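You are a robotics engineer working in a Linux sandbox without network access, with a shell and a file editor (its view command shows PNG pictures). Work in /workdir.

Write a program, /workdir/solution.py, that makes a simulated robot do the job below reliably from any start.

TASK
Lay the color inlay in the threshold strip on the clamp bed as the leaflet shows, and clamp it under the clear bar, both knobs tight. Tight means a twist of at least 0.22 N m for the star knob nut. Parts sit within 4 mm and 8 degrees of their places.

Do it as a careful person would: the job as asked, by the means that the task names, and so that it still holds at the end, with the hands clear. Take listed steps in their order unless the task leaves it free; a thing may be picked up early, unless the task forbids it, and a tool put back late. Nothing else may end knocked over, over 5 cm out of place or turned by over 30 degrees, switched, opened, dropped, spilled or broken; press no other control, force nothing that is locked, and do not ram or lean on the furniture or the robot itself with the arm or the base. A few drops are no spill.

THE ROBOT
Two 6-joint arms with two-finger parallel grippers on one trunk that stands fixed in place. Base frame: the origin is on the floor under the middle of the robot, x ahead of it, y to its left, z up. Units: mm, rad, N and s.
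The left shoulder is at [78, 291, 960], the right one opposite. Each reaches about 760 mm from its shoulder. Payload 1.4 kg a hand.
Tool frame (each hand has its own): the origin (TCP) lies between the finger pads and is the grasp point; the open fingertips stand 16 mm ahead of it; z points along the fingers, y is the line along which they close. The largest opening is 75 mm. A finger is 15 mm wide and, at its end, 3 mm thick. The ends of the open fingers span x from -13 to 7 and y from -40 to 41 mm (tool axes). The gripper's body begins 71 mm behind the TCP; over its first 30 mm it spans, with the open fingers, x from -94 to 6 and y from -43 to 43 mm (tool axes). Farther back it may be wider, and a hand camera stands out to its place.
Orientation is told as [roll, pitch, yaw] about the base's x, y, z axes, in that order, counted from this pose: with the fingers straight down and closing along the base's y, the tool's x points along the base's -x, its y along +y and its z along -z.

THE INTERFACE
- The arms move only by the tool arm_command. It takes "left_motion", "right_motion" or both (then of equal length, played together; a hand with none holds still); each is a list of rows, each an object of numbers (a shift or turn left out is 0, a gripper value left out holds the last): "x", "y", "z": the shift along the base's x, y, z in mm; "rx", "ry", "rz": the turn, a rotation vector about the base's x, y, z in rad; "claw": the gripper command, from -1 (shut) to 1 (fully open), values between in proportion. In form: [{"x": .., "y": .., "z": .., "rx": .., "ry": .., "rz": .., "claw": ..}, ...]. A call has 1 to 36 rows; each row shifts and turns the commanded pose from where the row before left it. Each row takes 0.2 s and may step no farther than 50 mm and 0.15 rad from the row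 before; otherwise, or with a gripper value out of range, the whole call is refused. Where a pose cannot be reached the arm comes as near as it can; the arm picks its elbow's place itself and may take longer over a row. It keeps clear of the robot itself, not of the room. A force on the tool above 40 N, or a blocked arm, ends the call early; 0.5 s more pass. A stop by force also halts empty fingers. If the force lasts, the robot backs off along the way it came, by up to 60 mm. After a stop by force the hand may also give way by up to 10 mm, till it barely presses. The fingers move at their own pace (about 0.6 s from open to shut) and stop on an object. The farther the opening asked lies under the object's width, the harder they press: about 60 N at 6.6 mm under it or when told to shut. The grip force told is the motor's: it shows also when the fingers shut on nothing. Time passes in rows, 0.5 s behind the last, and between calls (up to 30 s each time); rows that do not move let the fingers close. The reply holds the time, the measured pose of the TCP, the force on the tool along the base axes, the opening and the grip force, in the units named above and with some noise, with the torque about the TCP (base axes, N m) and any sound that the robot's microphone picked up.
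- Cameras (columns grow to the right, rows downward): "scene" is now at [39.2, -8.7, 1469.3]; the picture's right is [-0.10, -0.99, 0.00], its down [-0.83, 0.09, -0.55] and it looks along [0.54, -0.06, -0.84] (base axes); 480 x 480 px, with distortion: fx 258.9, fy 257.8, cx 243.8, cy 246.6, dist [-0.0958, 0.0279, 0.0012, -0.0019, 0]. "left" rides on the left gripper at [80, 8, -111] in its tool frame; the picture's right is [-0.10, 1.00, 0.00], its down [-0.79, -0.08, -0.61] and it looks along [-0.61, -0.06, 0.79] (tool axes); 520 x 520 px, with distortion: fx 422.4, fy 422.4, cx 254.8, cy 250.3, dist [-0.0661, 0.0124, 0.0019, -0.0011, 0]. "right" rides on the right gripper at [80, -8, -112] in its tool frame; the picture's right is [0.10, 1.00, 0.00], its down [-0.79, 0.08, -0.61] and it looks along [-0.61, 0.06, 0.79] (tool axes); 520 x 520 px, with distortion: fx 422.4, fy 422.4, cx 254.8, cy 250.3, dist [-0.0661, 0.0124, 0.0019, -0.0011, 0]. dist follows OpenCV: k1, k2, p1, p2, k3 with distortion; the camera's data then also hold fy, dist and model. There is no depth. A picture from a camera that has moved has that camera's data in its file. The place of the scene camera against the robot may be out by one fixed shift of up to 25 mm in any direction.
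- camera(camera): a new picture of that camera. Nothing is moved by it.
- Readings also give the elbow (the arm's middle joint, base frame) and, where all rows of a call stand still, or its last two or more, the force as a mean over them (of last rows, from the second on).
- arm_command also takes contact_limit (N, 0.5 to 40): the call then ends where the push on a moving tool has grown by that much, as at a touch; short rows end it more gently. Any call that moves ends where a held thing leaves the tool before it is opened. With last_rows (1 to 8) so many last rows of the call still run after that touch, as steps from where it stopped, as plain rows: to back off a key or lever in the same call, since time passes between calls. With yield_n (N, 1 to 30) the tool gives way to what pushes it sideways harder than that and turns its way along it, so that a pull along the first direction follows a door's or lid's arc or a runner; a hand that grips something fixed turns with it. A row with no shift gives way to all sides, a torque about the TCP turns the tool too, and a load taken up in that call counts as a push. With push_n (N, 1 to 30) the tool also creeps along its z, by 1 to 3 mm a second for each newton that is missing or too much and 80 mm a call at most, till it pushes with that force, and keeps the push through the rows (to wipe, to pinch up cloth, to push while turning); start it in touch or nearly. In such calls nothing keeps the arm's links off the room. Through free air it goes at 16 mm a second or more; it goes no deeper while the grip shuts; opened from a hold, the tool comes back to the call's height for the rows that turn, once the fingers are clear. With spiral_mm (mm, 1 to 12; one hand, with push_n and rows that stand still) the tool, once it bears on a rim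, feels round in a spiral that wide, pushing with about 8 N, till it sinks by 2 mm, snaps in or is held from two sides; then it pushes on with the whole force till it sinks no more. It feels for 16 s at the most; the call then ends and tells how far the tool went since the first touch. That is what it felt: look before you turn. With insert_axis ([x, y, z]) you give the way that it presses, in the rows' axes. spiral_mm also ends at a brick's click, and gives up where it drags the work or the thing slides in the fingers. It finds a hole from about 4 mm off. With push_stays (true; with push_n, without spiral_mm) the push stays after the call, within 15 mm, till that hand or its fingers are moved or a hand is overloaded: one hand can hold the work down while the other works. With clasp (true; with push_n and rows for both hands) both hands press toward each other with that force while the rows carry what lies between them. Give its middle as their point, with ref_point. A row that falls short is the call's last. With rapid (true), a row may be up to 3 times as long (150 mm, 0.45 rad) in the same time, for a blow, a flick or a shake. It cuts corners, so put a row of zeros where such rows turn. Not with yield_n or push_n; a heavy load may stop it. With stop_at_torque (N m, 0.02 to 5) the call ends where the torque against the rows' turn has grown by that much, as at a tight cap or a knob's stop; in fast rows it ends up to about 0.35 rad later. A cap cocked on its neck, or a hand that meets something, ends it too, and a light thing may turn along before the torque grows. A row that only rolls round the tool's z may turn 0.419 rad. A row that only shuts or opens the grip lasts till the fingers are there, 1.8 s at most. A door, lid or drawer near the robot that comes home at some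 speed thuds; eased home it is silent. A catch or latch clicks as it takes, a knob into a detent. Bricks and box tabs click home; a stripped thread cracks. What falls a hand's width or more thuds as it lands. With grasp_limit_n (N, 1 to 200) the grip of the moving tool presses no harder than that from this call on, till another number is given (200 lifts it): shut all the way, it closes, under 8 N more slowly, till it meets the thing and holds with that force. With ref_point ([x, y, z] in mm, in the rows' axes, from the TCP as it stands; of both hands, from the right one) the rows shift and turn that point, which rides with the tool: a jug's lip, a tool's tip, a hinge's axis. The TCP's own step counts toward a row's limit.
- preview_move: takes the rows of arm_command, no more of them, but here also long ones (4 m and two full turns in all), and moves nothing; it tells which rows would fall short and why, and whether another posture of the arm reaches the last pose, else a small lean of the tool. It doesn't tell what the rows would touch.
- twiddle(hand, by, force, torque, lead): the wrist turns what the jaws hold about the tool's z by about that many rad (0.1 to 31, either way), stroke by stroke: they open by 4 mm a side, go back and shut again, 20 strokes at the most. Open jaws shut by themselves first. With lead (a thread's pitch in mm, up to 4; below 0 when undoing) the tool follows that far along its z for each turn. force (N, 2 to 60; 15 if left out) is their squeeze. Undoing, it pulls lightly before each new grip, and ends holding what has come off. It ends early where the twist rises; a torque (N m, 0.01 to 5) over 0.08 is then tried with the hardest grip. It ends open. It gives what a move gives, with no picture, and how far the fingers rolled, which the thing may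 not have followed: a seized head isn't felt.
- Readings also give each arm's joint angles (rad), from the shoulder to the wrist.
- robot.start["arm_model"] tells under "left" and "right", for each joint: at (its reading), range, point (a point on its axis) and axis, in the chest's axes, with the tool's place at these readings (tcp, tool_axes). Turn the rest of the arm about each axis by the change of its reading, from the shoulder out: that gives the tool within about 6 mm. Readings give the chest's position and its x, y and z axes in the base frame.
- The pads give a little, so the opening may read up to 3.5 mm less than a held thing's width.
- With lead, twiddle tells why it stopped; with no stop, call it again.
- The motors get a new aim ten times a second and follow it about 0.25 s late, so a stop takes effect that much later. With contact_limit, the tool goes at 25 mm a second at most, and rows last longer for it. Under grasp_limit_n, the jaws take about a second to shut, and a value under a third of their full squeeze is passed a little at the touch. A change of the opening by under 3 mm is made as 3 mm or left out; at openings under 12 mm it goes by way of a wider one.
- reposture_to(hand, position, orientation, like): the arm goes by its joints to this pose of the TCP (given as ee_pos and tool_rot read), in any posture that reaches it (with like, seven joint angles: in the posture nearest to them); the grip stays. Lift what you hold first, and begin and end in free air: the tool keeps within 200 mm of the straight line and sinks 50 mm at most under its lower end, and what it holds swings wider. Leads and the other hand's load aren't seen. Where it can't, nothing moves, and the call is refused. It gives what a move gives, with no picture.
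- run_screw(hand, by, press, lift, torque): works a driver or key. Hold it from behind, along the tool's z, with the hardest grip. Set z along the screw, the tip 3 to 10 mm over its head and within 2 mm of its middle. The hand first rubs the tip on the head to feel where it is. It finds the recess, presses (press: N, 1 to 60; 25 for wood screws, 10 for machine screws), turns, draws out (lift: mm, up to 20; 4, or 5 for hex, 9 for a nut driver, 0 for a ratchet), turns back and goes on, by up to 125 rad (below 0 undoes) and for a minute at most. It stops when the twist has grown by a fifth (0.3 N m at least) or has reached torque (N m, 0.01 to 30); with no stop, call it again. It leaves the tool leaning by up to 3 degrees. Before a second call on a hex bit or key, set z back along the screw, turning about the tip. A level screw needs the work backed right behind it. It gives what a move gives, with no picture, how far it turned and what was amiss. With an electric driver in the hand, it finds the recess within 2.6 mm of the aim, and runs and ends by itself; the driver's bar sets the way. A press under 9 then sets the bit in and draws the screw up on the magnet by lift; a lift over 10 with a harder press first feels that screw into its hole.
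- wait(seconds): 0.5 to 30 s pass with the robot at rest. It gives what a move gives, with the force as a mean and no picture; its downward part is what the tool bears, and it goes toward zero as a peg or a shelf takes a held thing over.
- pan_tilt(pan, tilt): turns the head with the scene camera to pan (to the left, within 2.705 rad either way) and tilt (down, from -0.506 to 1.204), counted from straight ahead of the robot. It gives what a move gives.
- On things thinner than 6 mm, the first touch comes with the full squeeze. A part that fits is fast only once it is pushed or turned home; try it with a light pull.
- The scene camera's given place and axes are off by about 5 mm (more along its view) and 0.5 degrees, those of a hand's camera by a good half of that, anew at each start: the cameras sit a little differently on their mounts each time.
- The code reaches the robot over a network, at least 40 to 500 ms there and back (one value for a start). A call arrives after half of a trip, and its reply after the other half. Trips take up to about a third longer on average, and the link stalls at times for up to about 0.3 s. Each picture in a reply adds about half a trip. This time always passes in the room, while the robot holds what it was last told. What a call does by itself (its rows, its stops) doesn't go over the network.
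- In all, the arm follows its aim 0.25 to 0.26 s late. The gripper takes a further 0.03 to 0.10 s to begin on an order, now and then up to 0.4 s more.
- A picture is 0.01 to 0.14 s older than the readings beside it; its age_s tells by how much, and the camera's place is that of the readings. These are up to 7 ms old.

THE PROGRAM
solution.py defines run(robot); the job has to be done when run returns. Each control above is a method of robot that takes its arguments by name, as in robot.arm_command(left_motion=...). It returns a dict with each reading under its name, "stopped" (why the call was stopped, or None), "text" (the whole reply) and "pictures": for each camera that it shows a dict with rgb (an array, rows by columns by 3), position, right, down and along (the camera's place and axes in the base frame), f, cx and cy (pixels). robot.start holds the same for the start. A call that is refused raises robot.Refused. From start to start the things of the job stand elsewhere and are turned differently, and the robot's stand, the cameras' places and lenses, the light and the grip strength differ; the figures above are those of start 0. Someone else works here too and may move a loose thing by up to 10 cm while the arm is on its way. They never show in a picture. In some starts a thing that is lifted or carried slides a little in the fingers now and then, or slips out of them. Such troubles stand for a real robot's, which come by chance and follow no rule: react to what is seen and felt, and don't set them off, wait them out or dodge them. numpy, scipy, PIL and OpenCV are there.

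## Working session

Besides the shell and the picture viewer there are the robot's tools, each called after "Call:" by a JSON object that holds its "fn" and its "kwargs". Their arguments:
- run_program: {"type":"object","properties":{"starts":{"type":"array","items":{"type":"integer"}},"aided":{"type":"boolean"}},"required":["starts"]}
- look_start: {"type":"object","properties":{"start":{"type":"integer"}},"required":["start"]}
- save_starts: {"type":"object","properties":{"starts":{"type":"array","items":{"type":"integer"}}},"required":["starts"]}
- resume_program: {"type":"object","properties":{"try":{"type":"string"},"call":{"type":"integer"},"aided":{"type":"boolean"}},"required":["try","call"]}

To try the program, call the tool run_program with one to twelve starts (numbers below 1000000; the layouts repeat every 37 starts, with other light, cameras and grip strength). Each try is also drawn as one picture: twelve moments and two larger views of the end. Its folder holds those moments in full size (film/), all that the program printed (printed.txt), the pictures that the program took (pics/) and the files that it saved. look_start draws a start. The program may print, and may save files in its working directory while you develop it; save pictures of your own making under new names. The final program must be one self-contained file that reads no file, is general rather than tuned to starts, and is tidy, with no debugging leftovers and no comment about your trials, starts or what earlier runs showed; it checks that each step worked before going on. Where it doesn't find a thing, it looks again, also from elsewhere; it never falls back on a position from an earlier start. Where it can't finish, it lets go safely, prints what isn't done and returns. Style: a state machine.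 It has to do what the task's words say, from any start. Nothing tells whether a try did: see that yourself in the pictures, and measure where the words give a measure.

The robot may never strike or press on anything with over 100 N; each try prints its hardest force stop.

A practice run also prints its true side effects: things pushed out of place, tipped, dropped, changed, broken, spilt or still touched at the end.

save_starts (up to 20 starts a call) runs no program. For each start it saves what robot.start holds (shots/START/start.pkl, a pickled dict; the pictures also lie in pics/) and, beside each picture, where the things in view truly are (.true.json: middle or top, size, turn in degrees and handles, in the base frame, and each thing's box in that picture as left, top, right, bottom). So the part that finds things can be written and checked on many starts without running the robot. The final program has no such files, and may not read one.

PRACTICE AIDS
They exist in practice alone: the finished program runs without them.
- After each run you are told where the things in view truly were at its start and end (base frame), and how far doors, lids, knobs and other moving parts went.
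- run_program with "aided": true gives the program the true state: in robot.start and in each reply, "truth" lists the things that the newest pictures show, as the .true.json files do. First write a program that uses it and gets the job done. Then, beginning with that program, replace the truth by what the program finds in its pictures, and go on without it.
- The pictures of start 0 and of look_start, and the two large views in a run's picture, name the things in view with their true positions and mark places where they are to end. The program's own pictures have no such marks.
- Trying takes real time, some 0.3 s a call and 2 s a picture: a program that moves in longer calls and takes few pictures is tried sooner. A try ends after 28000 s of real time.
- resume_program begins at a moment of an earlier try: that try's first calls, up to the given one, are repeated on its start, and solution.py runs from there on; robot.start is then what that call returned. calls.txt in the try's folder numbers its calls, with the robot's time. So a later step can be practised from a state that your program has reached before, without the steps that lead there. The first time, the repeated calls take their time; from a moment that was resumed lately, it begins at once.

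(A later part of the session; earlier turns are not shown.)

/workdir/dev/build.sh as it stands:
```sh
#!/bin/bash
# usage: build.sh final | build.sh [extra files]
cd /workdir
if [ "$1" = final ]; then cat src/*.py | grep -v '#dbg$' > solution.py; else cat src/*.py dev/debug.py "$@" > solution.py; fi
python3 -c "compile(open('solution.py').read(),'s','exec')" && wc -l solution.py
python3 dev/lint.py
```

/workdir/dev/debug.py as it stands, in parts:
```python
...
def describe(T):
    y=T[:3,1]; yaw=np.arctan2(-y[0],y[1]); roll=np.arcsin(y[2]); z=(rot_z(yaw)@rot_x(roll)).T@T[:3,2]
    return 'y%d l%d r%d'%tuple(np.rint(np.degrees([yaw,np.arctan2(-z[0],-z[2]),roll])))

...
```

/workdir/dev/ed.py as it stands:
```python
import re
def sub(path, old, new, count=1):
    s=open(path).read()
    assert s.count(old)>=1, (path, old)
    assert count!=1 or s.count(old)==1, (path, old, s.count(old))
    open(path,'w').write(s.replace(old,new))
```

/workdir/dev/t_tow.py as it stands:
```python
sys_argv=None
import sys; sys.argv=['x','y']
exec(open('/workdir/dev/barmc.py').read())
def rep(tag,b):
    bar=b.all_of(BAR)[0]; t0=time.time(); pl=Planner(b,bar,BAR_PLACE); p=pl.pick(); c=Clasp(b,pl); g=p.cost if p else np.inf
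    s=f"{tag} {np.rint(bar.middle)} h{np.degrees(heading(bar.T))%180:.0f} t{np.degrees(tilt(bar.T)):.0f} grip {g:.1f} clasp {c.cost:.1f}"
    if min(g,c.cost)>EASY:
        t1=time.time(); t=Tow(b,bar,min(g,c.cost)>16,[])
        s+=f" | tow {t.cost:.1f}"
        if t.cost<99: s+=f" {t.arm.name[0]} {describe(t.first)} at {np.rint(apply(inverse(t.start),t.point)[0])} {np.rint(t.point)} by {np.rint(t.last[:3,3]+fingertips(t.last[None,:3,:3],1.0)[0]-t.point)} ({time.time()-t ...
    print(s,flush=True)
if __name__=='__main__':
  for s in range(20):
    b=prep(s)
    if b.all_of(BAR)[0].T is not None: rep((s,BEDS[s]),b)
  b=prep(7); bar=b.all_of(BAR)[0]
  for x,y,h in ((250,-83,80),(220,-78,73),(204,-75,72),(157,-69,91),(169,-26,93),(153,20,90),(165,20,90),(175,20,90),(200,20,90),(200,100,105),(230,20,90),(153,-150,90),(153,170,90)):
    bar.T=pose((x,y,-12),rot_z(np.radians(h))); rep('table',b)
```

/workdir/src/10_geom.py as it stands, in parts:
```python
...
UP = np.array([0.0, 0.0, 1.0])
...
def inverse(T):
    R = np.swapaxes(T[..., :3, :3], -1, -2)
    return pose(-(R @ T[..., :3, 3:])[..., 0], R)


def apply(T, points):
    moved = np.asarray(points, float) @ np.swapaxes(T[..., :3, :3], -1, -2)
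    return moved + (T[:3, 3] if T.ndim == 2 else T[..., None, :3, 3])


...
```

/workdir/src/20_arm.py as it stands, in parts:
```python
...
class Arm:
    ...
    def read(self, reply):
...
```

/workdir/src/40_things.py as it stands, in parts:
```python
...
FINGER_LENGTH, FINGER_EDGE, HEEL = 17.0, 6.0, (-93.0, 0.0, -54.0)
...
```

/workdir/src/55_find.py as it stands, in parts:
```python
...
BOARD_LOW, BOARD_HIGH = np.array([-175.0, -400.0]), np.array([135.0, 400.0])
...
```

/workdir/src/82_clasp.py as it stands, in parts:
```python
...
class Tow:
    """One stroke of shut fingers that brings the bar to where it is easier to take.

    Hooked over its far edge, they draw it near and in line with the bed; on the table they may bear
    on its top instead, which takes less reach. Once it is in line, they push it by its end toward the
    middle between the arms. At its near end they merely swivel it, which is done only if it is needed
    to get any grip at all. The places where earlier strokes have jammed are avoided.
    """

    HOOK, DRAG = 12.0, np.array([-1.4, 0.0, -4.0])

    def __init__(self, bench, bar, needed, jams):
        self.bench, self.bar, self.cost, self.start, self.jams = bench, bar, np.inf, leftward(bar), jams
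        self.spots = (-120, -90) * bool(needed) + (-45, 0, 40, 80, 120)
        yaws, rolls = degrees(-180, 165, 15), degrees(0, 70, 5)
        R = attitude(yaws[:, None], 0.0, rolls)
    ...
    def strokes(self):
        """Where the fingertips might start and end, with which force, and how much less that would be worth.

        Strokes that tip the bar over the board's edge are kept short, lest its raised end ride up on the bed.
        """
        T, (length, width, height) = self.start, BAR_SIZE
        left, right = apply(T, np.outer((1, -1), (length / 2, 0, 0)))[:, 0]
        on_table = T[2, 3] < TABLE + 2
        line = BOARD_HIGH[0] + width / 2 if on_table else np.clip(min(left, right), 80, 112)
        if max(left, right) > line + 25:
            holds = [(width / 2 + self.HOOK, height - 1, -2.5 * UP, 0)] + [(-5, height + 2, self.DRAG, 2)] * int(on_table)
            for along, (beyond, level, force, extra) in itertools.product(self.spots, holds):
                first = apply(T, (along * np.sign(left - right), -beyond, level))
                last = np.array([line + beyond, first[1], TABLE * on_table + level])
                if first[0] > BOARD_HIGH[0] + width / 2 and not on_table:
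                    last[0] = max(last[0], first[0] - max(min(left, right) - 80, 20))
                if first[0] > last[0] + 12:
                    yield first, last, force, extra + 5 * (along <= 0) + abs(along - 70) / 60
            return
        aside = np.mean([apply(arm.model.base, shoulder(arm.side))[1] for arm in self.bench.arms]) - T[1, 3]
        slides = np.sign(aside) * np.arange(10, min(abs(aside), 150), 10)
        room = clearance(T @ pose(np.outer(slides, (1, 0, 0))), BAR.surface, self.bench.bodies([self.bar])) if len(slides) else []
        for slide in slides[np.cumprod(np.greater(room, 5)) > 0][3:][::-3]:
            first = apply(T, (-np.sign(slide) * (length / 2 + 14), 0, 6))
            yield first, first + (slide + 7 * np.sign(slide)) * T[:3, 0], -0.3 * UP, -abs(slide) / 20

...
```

```bash
cd /workdir && python3 - <<'EOF'
s=open('dev/t_tow.py').read()
a=s.index("        if t.cost<99: s+="); b=s.index("    print(s,flush")
s=s[:a]+'''        if t.cost<99:
            f=apply(t.first,FINGER_LENGTH*UP); l=apply(t.last,FINGER_LENGTH*UP)
            s+=f" {t.arm.name[0]} {describe(t.first)} at {np.rint(apply(inverse(t.start),f))} {np.rint(f)} by {np.rint(l-f)} F{t.force} ({time.time()-t1:.1f}s)"
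'''+s[b:]
open('dev/t_tow.py','w').write(s)
EOF
dev/build.sh && timeout 560 python3 dev/t_tow.py 2>&1 | grep -v '^tow\|^clasp' | cut -c1-200
```

```text
2894 solution.py
unknown attribute model __dict__ 2880
unknown attribute lag __dict__ 2880
unknown attribute model __dict__ 2871
unknown attribute lag __dict__ 2871
(0, (567, -70)) [154. -32.   3.] h106 t8 grip inf clasp inf | tow 9.5 r y-90 l0 r55 at [-80. -29.  11.] [ 204. -101.    1.] by [-27.   0.  10.] F[-0.  -0.  -2.5] (0.2s)
(1, (517, -20)) [130. -34.   6.] h96 t0 grip 8.8 clasp 1.9
(2, (517, 30)) [193. -78.  -6.] h90 t0 grip inf clasp 2.6
(3, (517, -20)) [100.   0.   6.] h90 t0 grip 6.4 clasp 1.0
(4, (417, -70)) [161. 141.   2.] h72 t7 grip 5.8 clasp inf
(5, (517, 80)) [100.   0.   6.] h90 t0 grip 3.9 clasp 1.8
(6, (567, 30)) [118. -34.   6.] h85 t0 grip 17.3 clasp 1.9
(7, (567, -20)) [162. -65.   2.] h103 t9 grip inf clasp 10.1 | tow 10.2 r y-90 l0 r60 at [-80. -29.  11.] [ 208. -136.    0.] by [-44.   0.  11.] F[-0.  -0.  -2.5] (0.1s)
(8, (467, -20)) [ 168. -116.   -6.] h89 t0 grip 8.2 clasp 2.9
(9, (567, -20)) [ 136. -160.    6.] h76 t12 grip 16.2 clasp inf | tow 7.9 r y-90 l0 r45 at [ 40. -29.  11.] [ 174. -128.    3.] by [-20.   0.   8.] F[-0.  -0.  -2.5] (0.2s)
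(10, (567, -20)) [159.  14.   2.] h105 t8 grip inf clasp inf | tow 14.7 l y-120 l0 r45 at [120. -29.  11.] [157. 137.   8.] by [-16.   0.   3.] F[-0.  -0.  -2.5] (0.2s)
(11, (517, 80)) [ 96. 109.   6.] h85 t0 grip 2.8 clasp inf
(12, (567, -70)) [ 143. -162.    5.] h70 t9 grip 18.5 clasp inf | tow 8.0 r y-90 l0 r45 at [ 40. -29.  11.] [ 184. -134.    4.] by [-20.   0.   7.] F[-0.  -0.  -2.5] (0.2s)
(13, (467, -120)) [130.  10.   6.] h86 t0 grip 1.6 clasp inf
(14, (467, -20)) [145.  -2.   3.] h85 t17 grip 8.5 clasp 1.7
(15, (517, 30)) [100.   0.   6.] h90 t0 grip 7.4 clasp 1.2
(16, (567, -70)) [100.   0.   6.] h90 t0 grip 16.1 clasp 2.1
(17, (517, 30)) [100.   0.   6.] h90 t0 grip 7.4 clasp 1.1
(18, (467, 80)) [167.  -2.   2.] h106 t7 grip 6.8 clasp 3.5
(19, (517, -70)) [128. -17.   6.] h89 t0 grip 7.8 clasp 2.2
table [250. -83.  -6.] h80 t0 grip inf clasp inf | tow 19.6 r y-90 l0 r65 at [-120.    5.   14.] [ 224. -200.    2.] by [-77.   0.   0.] F[-1.4  0.  -4. ] (0.3s)
table [220. -78.  -6.] h73 t0 grip inf clasp inf | tow 17.0 r y-90 l0 r45 at [-120.    5.   14.] [ 180. -191.    2.] by [-33.   0.   0.] F[-1.4  0.  -4. ] (0.3s)
table [204. -75.  -6.] h72 t0 grip inf clasp inf | tow 16.3 r y-90 l0 r40 at [-120.    5.   14.] [ 162. -188.    2.] by [-15.   0.   0.] F[-1.4  0.  -4. ] (0.3s)
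table [157. -69.  -6.] h91 t0 grip inf clasp 3.5
table [169. -26.  -6.] h93 t0 grip inf clasp 3.3
table [153.  20.  -6.] h90 t0 grip inf clasp 2.5
table [165.  20.  -6.] h90 t0 grip inf clasp 2.9
table [175.  20.  -6.] h90 t0 grip inf clasp 3.3
table [200.  20.  -6.] h90 t0 grip inf clasp 4.7
table [200. 100.  -6.] h105 t0 grip inf clasp inf | tow 15.8 l y-120 l0 r45 at [90.  5. 14.] [172. 186.   2.] by [-25.   0.   0.] F[-1.4  0.  -4. ] (0.3s)
table [230.  20.  -6.] h90 t0 grip inf clasp inf | tow inf
table [ 153. -150.   -6.] h90 t0 grip inf clasp 8.5 | tow -0.9 r y-105 l0 r35 at [-182.   -0.    6.] [ 153. -332.   -6.] by [  0. 147.   0.] F[-0.  -0.  -0.3] (0.1s)
table [153. 170.  -6.] h90 t0 grip inf clasp 5.6
```

```bash
cd /workdir && for d in runs/*_start0 runs/*_start37 runs/*_start7 runs/*_start44 runs/*_start10 runs/*_start47; do n=$(grep -c 'towed' $d/dbg.txt 2>/dev/null); [ "${n:-0}" -gt 0 ] && echo "$d tows=$n $(tail -1 $d/printed.txt | cut -c1-90)"; done; for r in 040_start37 043_start7 043_start0 043_start37; do echo == $r; grep -E 'BAR |^tow|towed|^clasp|SETBACK' runs/$r/dbg.txt | cut -c1-170 | head -14; done
```

```text
runs/029_start0 tows=3 
runs/030_start0 tows=3 
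runs/031_start0 tows=4 
runs/036_start0 tows=1 TypeError: can't multiply sequence by non-int of type 'numpy.bool'
runs/037_start0 tows=1 Not done: laying a bar, laying a knob, laying a knob, tightening the knobs (no grip on the
runs/039_start0 tows=1 The inlay is laid and clamped.
runs/043_start0 tows=6 Not done: laying a strip, laying a black piece, laying a black piece, laying a pink piece,
runs/040_start37 tows=1 The inlay is laid and clamped.
runs/043_start37 tows=6 Not done: laying a strip, laying a black piece, laying a black piece, laying a pink piece,
runs/036_start7 tows=3 TypeError: can't multiply sequence by non-int of type 'numpy.bool'
runs/037_start7 tows=2 The inlay is laid and clamped.
runs/043_start7 tows=1 Not done: laying a strip, laying a black piece, laying a black piece, laying a pink piece,
runs/040_start44 tows=1 Not done: laying a bar, laying a knob, laying a knob, tightening the knobs (no finger reac
runs/041_start44 tows=10 Not done: laying a bar, laying a knob, laying a knob, tightening the knobs (None).
runs/043_start44 tows=4 Not done: laying a strip, laying a black piece, laying a black piece, laying a pink piece,
runs/031_start10 tows=8 
runs/036_start10 tows=1 TypeError: can't multiply sequence by non-int of type 'numpy.bool'
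runs/037_start10 tows=7 The inlay is laid and clamped.
runs/043_start10 tows=10 Not done: laying a strip, laying a black piece, laying a black piece, laying a pink piece,
runs/043_start47 tows=10 Not done: laying a strip, laying a black piece, laying a black piece, laying a pink piece,
== 040_start37
SETBACK dropped on purpose
SETBACK dropped on purpose
SETBACK dropped on purpose
clasp inf
tow 9.93 right y-90 l0 r55 [180.1 -62.4  12.6] y-90 l0 r45 [155.2 -62.4  23. ]
  towed [ -1.1  -7.3 -10.1  -1.    1.   -0.7] []
clasp 3.75 [-125.2    0.     9. ] 32.66 ['y0 l0 r-63', 'y180 l0 r63']
SETBACK the bar is not where it was
clasp 4.09 [-125.3    0.     9.1] 32.87 ['y0 l0 r-63', 'y180 l0 r63']
== 043_start7
  BAR [163.3 -65.4   2.5] 102.58 8.68 [([729.0, -85.0, 754.0], -77.0, 9)]
clasp inf
tow 6.66 right y-90 l0 r45 [ 168.1 -105.5    7.9] y-90 l0 r35 [-43.2   0.    5.7]
  towed [ 13.1  -5.4 -12.7  -0.4  -2.6   0.1]
  BAR [153.3 -67.1  -5.9] 90.02 0.01 [([719.0, -87.0, 746.0], -90.0, 0)]
clasp 3.21 [-99.2 -45.    3.2] 12.0 ['y0 l0 r-48', 'y180 l0 r40']
SETBACK the left arm does not reach there
  BAR [153.4 -67.   -5.9] 89.98 0.01 [([719.0, -87.0, 746.0], -90.0, 0)]
clasp 3.2 [-99.2 -45.    3.2] 12.0 ['y0 l0 r-48', 'y180 l0 r40']
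  BAR [-96.  -47.1   5.8] 89.5 0.02 [([472.0, -67.0, 758.0], -90.0, 0)]
== 043_start0
  BAR [154.7 -32.1   3.7] 106.22 8.57 [([721.0, -102.0, 755.0], 106.0, 8)]
clasp inf
tow 6.93 right y-90 l0 r45 [162.  -71.9   8.7] y-90 l0 r40 [-25.6   0.    4.1]
  towed [ -8.1  -4.7 -13.3  -0.7   2.4  -0.1]
  BAR [169.8 -36.   -5.8] 93.0 0.01 [([735.0, -106.0, 746.0], 93.0, 0)]
clasp inf
tow 8.15 right y-90 l0 r45 [ 169.  -116.1    0.2] y-90 l0 r40 [-25.7   0.    0.6]
  towed [-1.1 -1.6 -2.4  0.1  0.6 -0.1]
  BAR [156.3 -36.1  -5.8] 88.98 0.01 [([722.0, -106.0, 746.0], 89.0, 0)]
clasp inf
tow 4.34 right y-90 l0 r40 [150.3 -96.    0.2] y-90 l0 r45 [ -9.5 100.   -1. ]
  towed [-0.9 -8.6 -5.8 -0.4  1.1 -0.8]
  BAR [162.9  42.   -5.8] 90.12 0.06 [([729.0, -28.0, 746.0], 90.0, 0)]
clasp inf
== 043_start37
  BAR [154.6 -32.1   3.8] 106.23 8.65 [([721.0, -102.0, 755.0], 106.0, 8)]
clasp inf
tow 6.84 right y-90 l0 r45 [161.9 -71.9   8.8] y-90 l0 r40 [-25.5   0.    4. ]
  towed [ -6.1  -2.4 -14.1  -0.3   1.5  -0.3]
  BAR [163.2 -36.8  -5.8] 93.38 0.0 [([729.0, -106.0, 746.0], 93.0, 0)]
clasp inf
tow 5.05 right y-75 l0 r50 [158.3 -37.1   0.2] y-75 l0 r50 [-16.3  90.   -0.2]
  towed [-3.8 -0.5 -4.1  0.1  0.8  0.5]
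  BAR [166.  -31.7  -5.8] 92.75 0.01 [([732.0, -101.0, 746.0], 93.0, 0)]
clasp inf
tow 5.61 right y-90 l0 r45 [ 164.9 -111.9    0.2] y-90 l0 r45 [-22.9  90.   -0.2]
  towed [-3.2 -4.8 -5.8 -0.5  1.1 -0.3]
  BAR [159.8  40.6  -5.9] 92.19 0.05 [([725.0, -29.0, 746.0], 92.0, 0)]
clasp inf
```

```bash
cd /workdir && python3 - <<'EOF'
exec(open('dev/ed.py').read())
p='src/82_clasp.py'
sub(p,'''    Hooked over its far edge, they draw it near and in line with the bed; on the table they may bear
    on its top instead, which takes less reach. Once it is in line, they push it by its end toward the
    middle between the arms. At its near end they merely swivel it, which is done only if it is needed
    to get any grip at all. The places where earlier strokes have jammed are avoided.
''','''    Hooked over its far edge, they draw it near and in line with the bed; beyond the board they may
    bear on its top instead, which takes less reach. Once it is in line, they push it by its end toward
    the middle between the arms. At its near end they merely swivel it, which is done only if it is
    needed to get any grip at all. The places where earlier strokes have jammed are avoided.
''')
sub(p,'''            holds = [(width / 2 + self.HOOK, height - 1, -2.5 * UP, 0)] + [(-5, height + 2, self.DRAG, 2)] * int(on_table)
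            for along, (beyond, level, force, extra) in itertools.product(self.spots, holds):
''','''            holds = [(along, width / 2 + self.HOOK, height - 1, -2.5 * UP, 0) for along in self.spots]
            holds += [(along, -5, height + 2, self.DRAG, 2) for along in self.spots
                      if on_table or along > 0 and T[0, 3] > BOARD_HIGH[0] + 15]
            for along, beyond, level, force, extra in holds:
''')
EOF
dev/build.sh && timeout 560 python3 dev/t_tow.py 2>&1 | grep 'tow [0-9i-]' | grep -v '^tow\|^clasp' | cut -c1-200; cat dev/debug.py
```

```text
2896 solution.py
unknown attribute model __dict__ 2882
unknown attribute lag __dict__ 2882
unknown attribute model __dict__ 2873
unknown attribute lag __dict__ 2873
(0, (567, -70)) [154. -32.   3.] h106 t8 grip inf clasp inf | tow 8.9 r y-90 l0 r45 at [-80.   5.  14.] [ 172. -110.    8.] by [-27.   0.   6.] F[-1.4  0.  -4. ] (0.3s)
(7, (567, -20)) [162. -65.   2.] h103 t9 grip inf clasp 10.1 | tow 8.8 r y-90 l0 r45 at [-80.   5.  14.] [ 176. -144.    8.] by [-44.   0.   6.] F[-1.4  0.  -4. ] (0.2s)
(9, (567, -20)) [ 136. -160.    6.] h76 t12 grip 16.2 clasp inf | tow 7.9 r y-90 l0 r45 at [ 40. -29.  11.] [ 174. -128.    3.] by [-20.   0.   8.] F[-0.  -0.  -2.5] (0.2s)
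(10, (567, -20)) [159.  14.   2.] h105 t8 grip inf clasp inf | tow 10.7 r y-90 l0 r55 at [-80.   5.  14.] [176. -65.   8.] by [-35.   0.   6.] F[-1.4  0.  -4. ] (0.3s)
(12, (567, -70)) [ 143. -162.    5.] h70 t9 grip 18.5 clasp inf | tow 8.0 r y-90 l0 r45 at [ 40. -29.  11.] [ 184. -134.    4.] by [-20.   0.   7.] F[-0.  -0.  -2.5] (0.2s)
table [250. -83.  -6.] h80 t0 grip inf clasp inf | tow 19.6 r y-90 l0 r65 at [-120.    5.   14.] [ 224. -200.    2.] by [-77.   0.   0.] F[-1.4  0.  -4. ] (0.3s)
table [220. -78.  -6.] h73 t0 grip inf clasp inf | tow 17.0 r y-90 l0 r45 at [-120.    5.   14.] [ 180. -191.    2.] by [-33.   0.   0.] F[-1.4  0.  -4. ] (0.3s)
table [204. -75.  -6.] h72 t0 grip inf clasp inf | tow 16.3 r y-90 l0 r40 at [-120.    5.   14.] [ 162. -188.    2.] by [-15.   0.   0.] F[-1.4  0.  -4. ] (0.3s)
table [200. 100.  -6.] h105 t0 grip inf clasp inf | tow 15.8 l y-120 l0 r45 at [90.  5. 14.] [172. 186.   2.] by [-25.   0.   0.] F[-1.4  0.  -4. ] (0.3s)
table [230.  20.  -6.] h90 t0 grip inf clasp inf | tow inf
table [ 153. -150.   -6.] h90 t0 grip inf clasp 8.5 | tow -0.9 r y-105 l0 r35 at [-182.   -0.    6.] [ 153. -332.   -6.] by [  0. 147.   0.] F[-0.  -0.  -0.3] (0.1s)


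import pickle, time as _time
VIEWS = []
_LOG = []
np.set_printoptions(precision=1, suppress=True, linewidth=200)
def log(*a):
    if not _LOG: _LOG.append(open("dbg.txt", "w"))
    print(*[round(float(x), 2) if isinstance(x, (float, np.floating)) else x for x in a], file=_LOG[0], flush=True)
def show(x):
    return np.r_[x[:3], np.degrees(x[3:])]
def record(view, name, arm=None):
    d = dict(name=name, rgb=view.image.astype(np.uint8), T=view.T.copy(), told=view.told, focal=view.focal, centre=view.centre, dist=view.dist, free=np.packbits(view.free))
    if arm is not None:
        d.update(tool=arm.tool, mount=arm.mount, opening=arm.opening, q=arm.q, base=arm.model.base, pinned=view.pinned)
    view.index = len(VIEWS)
    VIEWS.append(None)
    with open("views.pkl", "ab") as f: pickle.dump(d, f)
TAG=['']
def trace(arm, r):
    if not hasattr(arm,'aim'): return
    n=arm.name
    d=dict(name=n, tag=TAG[0], call=_N[0], aim=arm.aim, q=arm.q, j=np.delete(r[n+'_joint angles'],2), sag=arm.lag.sag, drag=arm.lag.drag, friction=arm.lag.friction, F=np.array(r[n+'_wrist_force']), M=arm.moment, opening=arm.opening, tool=arm.tool, text=r['text'] if TAG[0] else '')
    with open("trace.pkl","ab") as f: pickle.dump(d,f)
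def describe(T):
    y=T[:3,1]; yaw=np.arctan2(-y[0],y[1]); roll=np.arcsin(y[2]); z=(rot_z(yaw)@rot_x(roll)).T@T[:3,2]
    return 'y%d l%d r%d'%tuple(np.rint(np.degrees([yaw,np.arctan2(-z[0],-z[2]),roll])))

_N=[0,0.0]
import resource
def CALLS(): return "call %d t=%d" % tuple(_N) + " cpu=%d rss=%d" % (_time.process_time(), resource.getrusage(resource.RUSAGE_SELF).ru_maxrss/1024)
class Counted:
    def __init__(self, robot): self._r=robot; self.start=robot.start; self.Refused=robot.Refused
    def __getattr__(self, name):
        def f(**k):
            r=getattr(self._r,name)(**k); _N[0]+=1; _N[1]=r.get("t",_N[1])
            if r.get("sound") or "sound" in r["text"].lower() and "none" not in r["text"].lower().split("sound")[1][:12]: log("   SOUND", r["text"].lower().split("sound")[1][:90].replace("\n"," | "))
            odd=[l for l in r["text"].split("\n") if l and not l.startswith(("t:","left_","right_","chest","head","left joints","right joints","stops so far","stopped in"))]
            if odd and name=="arm_command": log("   TEXT",odd)
            if r.get("stopped"): log("   STOPPED", r["stopped"])
            return r
        return f
def run(robot):
    Job(Counted(robot)).run()

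def snapshot(job, state):
    if state.name not in ("CHOOSE","LAY","TAKE","FETCH","RECOVER","FIND","TIGHTEN"): return
    b=job.bench; ix=lambda t: None if t is None else b.things.index(t)
    d=dict(state=state.name, inspected=job.inspected, red=b.bed_redness, light=b.light, things=[{k:v for k,v in t.__dict__.items() if k!="kind"} for t in b.things],
           done=[(STEPS.index(s),ix(t)) for s,t in job.done.items()], step=job.step and STEPS.index(job.step), thing=ix(job.thing), arm=job.arm and job.arm.name,
           arms=[dict(model=a.model.__dict__, lag=a.lag.__dict__, held=ix(a.held), own={k:v for k,v in a.__dict__.items() if k not in("robot","model","lag","held")}) for a in b.arms])
    with open("snaps.pkl","ab") as f: pickle.dump((_N[0],d),f)
def restore(robot, blob):
    import base64, zlib
    n,d=pickle.loads(zlib.decompress(base64.b64decode(blob))); _N[0]=n
    robot=Counted(robot); st=dict(robot.start); st["pictures"]={k:robot._r.camera(camera=k)["pictures"][k] for k in ("left","right")}; robot.start=st; _N[0]+=2
    job=Job(robot); b=job.bench; b.bed_redness,b.light=d["red"],d.get("light") or {k:(w,w@TINT-0.02,240.) for k,w in d["wood"].items()}
    for t,x in zip(b.things,d["things"]): t.__dict__.update(x)
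    for a,x in zip(b.arms,d["arms"]):
        a.model.__dict__.update(x["model"]); a.lag.__dict__.update(x["lag"]); a.__dict__.update(x["own"]); a.held=None if x["held"] is None else b.things[x["held"]]
        if a.name==d["arm"]: job.arm=a
    job.surveyed=True; job.inspected=d.get("inspected",True)
    job.done={STEPS[s]:b.things[t] for s,t in d["done"]}
    for s,t in job.done.items():
        if s.kind is STRIP: t.T=pose(t.T[:3,3],rot_z(heading(t.T)))
        if s.kind in PIECES: t.seat=s.kind.seats[s.place]; t.T=job.worker.strip.T@t.in_strip
    if d["step"] is not None:
        job.step=STEPS[d["step"]]; job.thing=b.things[d["thing"]]; job.planner=Planner(b,job.thing,job.worker.place_of(*job.step))
    return job, State[d["state"]]
PEEK=[False]
def peek(bench, arm):
    if not PEEK[0]: return
    r=bench.robot.camera(camera=arm.name); v=View(r["pictures"][arm.name]); v.T=arm.tool@arm.mount; v.pinned=False; record(v,arm.name,arm)
    log("  peek",len(VIEWS)-1,[(t["centre"],t["yaw"],t["tilt"]) for t in r.get("truth",[]) if "bar" in t["name"]])
```

```bash
cd /workdir && for r in 043_start10 043_start47; do echo == $r; grep -E 'BAR |^tow|towed|SETBACK' runs/$r/dbg.txt | cut -c1-150 | head -9; done; echo; grep -E '^tow|towed|^clasp|SETBACK' runs/037_start10/dbg.txt | cut -c1-150 | tail -24
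```

```text
== 043_start10
  BAR [159.6  14.1   2.9] 105.63 8.35 [([726.0, -6.0, 755.0], 105.0, 8)]
tow 9.47 left y-120 l0 r40 [131.5  99.3  13.1] y-120 l0 r35 [-23.3  -0.7  -0.3]
  towed [-0.8 -1.5 -2.1 -0.2  0.  -0.2]
  BAR [162.1  18.6   3.1] 114.59 5.95 [([728.0, -2.0, 755.0], 115.0, 6)]
tow 8.87 left y-120 l0 r45 [133.3  71.1  12. ] y-120 l0 r35 [-44.4  -1.3   1.6]
  towed [ -2.    3.1 -13.9   0.3   1.1  -0. ]
  BAR [160.5  20.9   3.6] 120.68 5.49 [([725.0, 2.0, 756.0], 121.0, 6)]
tow 8.66 left y-120 l0 r35 [110.9  95.6  14.3] y-120 l0 r30 [-34.7  -0.7  -1.7]
  towed [-6.8  2.9 -9.4  0.3  1.6 -0.1]
== 043_start47
  BAR [159.7  14.1   2.9] 105.57 8.3 [([726.0, -6.0, 755.0], 105.0, 8)]
tow 9.43 left y-120 l0 r45 [139.7  70.5  11.8] y-120 l0 r40 [-31.6  -0.6   1. ]
  towed [-12.3   4.1 -18.    1.3   3.    0. ]
  BAR [162.3  20.7   3.1] 117.87 5.26 [([728.0, 0.0, 755.0], 118.0, 6)]
tow 8.62 left y-120 l0 r45 [130.5  71.4  12. ] y-120 l0 r30 [-48.7  -2.    2.2]
  towed [  4.7   4.9 -16.5  -1.2  -1.    0.5]
  BAR [159.6  20.9   3.8] 121.55 5.42 [([725.0, 2.0, 756.0], 121.0, 6)]
tow 8.57 left y-120 l0 r35 [108.9  94.9  14.6] y-120 l0 r30 [-32.7  -0.7  -2. ]
  towed [ -6.    2.9 -12.    0.1   1.6   0. ]

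SETBACK the left arm does not reach there
SETBACK the left arm does not reach there
clasp inf
tow 13.97 left y-120 l0 r40 [146.1 143.   21.5] y-120 l0 r40 [131.5 143.   24. ]
  towed [ 3.5  3.5 -0.3 -0.1 -0.4  0.2]
clasp inf
tow 13.25 left y-120 l0 r40 [137.6 145.   22.5] y-120 l0 r35 [122.2 144.4  24.9]
  towed [ 3.9  1.8 -0.4 -0.2 -1.   0.3]
clasp inf
tow 12.67 left y-120 l0 r35 [124.2 142.8  25.2] y-120 l0 r30 [104.6 142.2  25.7]
  towed [ 1.2  1.5 -1.1 -0.1 -0.1  0.2]
clasp inf
tow 14.43 left y-120 l0 r50 [146.6  79.5  20.1] y-120 l0 r45 [127.5  79.   23. ]
  towed [ 5.9  8.  -0.1 -0.1 -1.1  1. ]
clasp inf
tow 14.27 left y-120 l0 r45 [144.5  77.4  20.9] y-120 l0 r40 [125.5  76.8  24. ]
  towed [ 5.8  7.9 -0.1  0.1 -0.8  1. ]
clasp inf
tow 13.46 left y-120 l0 r45 [141.6  75.1  21. ] y-120 l0 r35 [100.6  74.   24.9]
  towed [ 5.8  7.6  1.4  0.8 -1.4  1. ]
clasp inf
tow 10.99 right y-90 l0 r60 [169.7 -53.7  19.7] y-90 l0 r50 [151.4 -53.7  21.9]
  towed [-1.1 -4.7 -8.1 -0.7  0.3 -0.3]
clasp 2.95 [-123.2    0.     3.3] 12.02 ['y0 l0 r-28', 'y180 l0 r48']
```

```bash
cd /workdir && mkdir -p bak/09 && cp src/*.py bak/09/ && dev/build.sh
```

```text
2896 solution.py
unknown attribute model __dict__ 2882
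unknown attribute lag __dict__ 2882
unknown attribute model __dict__ 2873
unknown attribute lag __dict__ 2873
```

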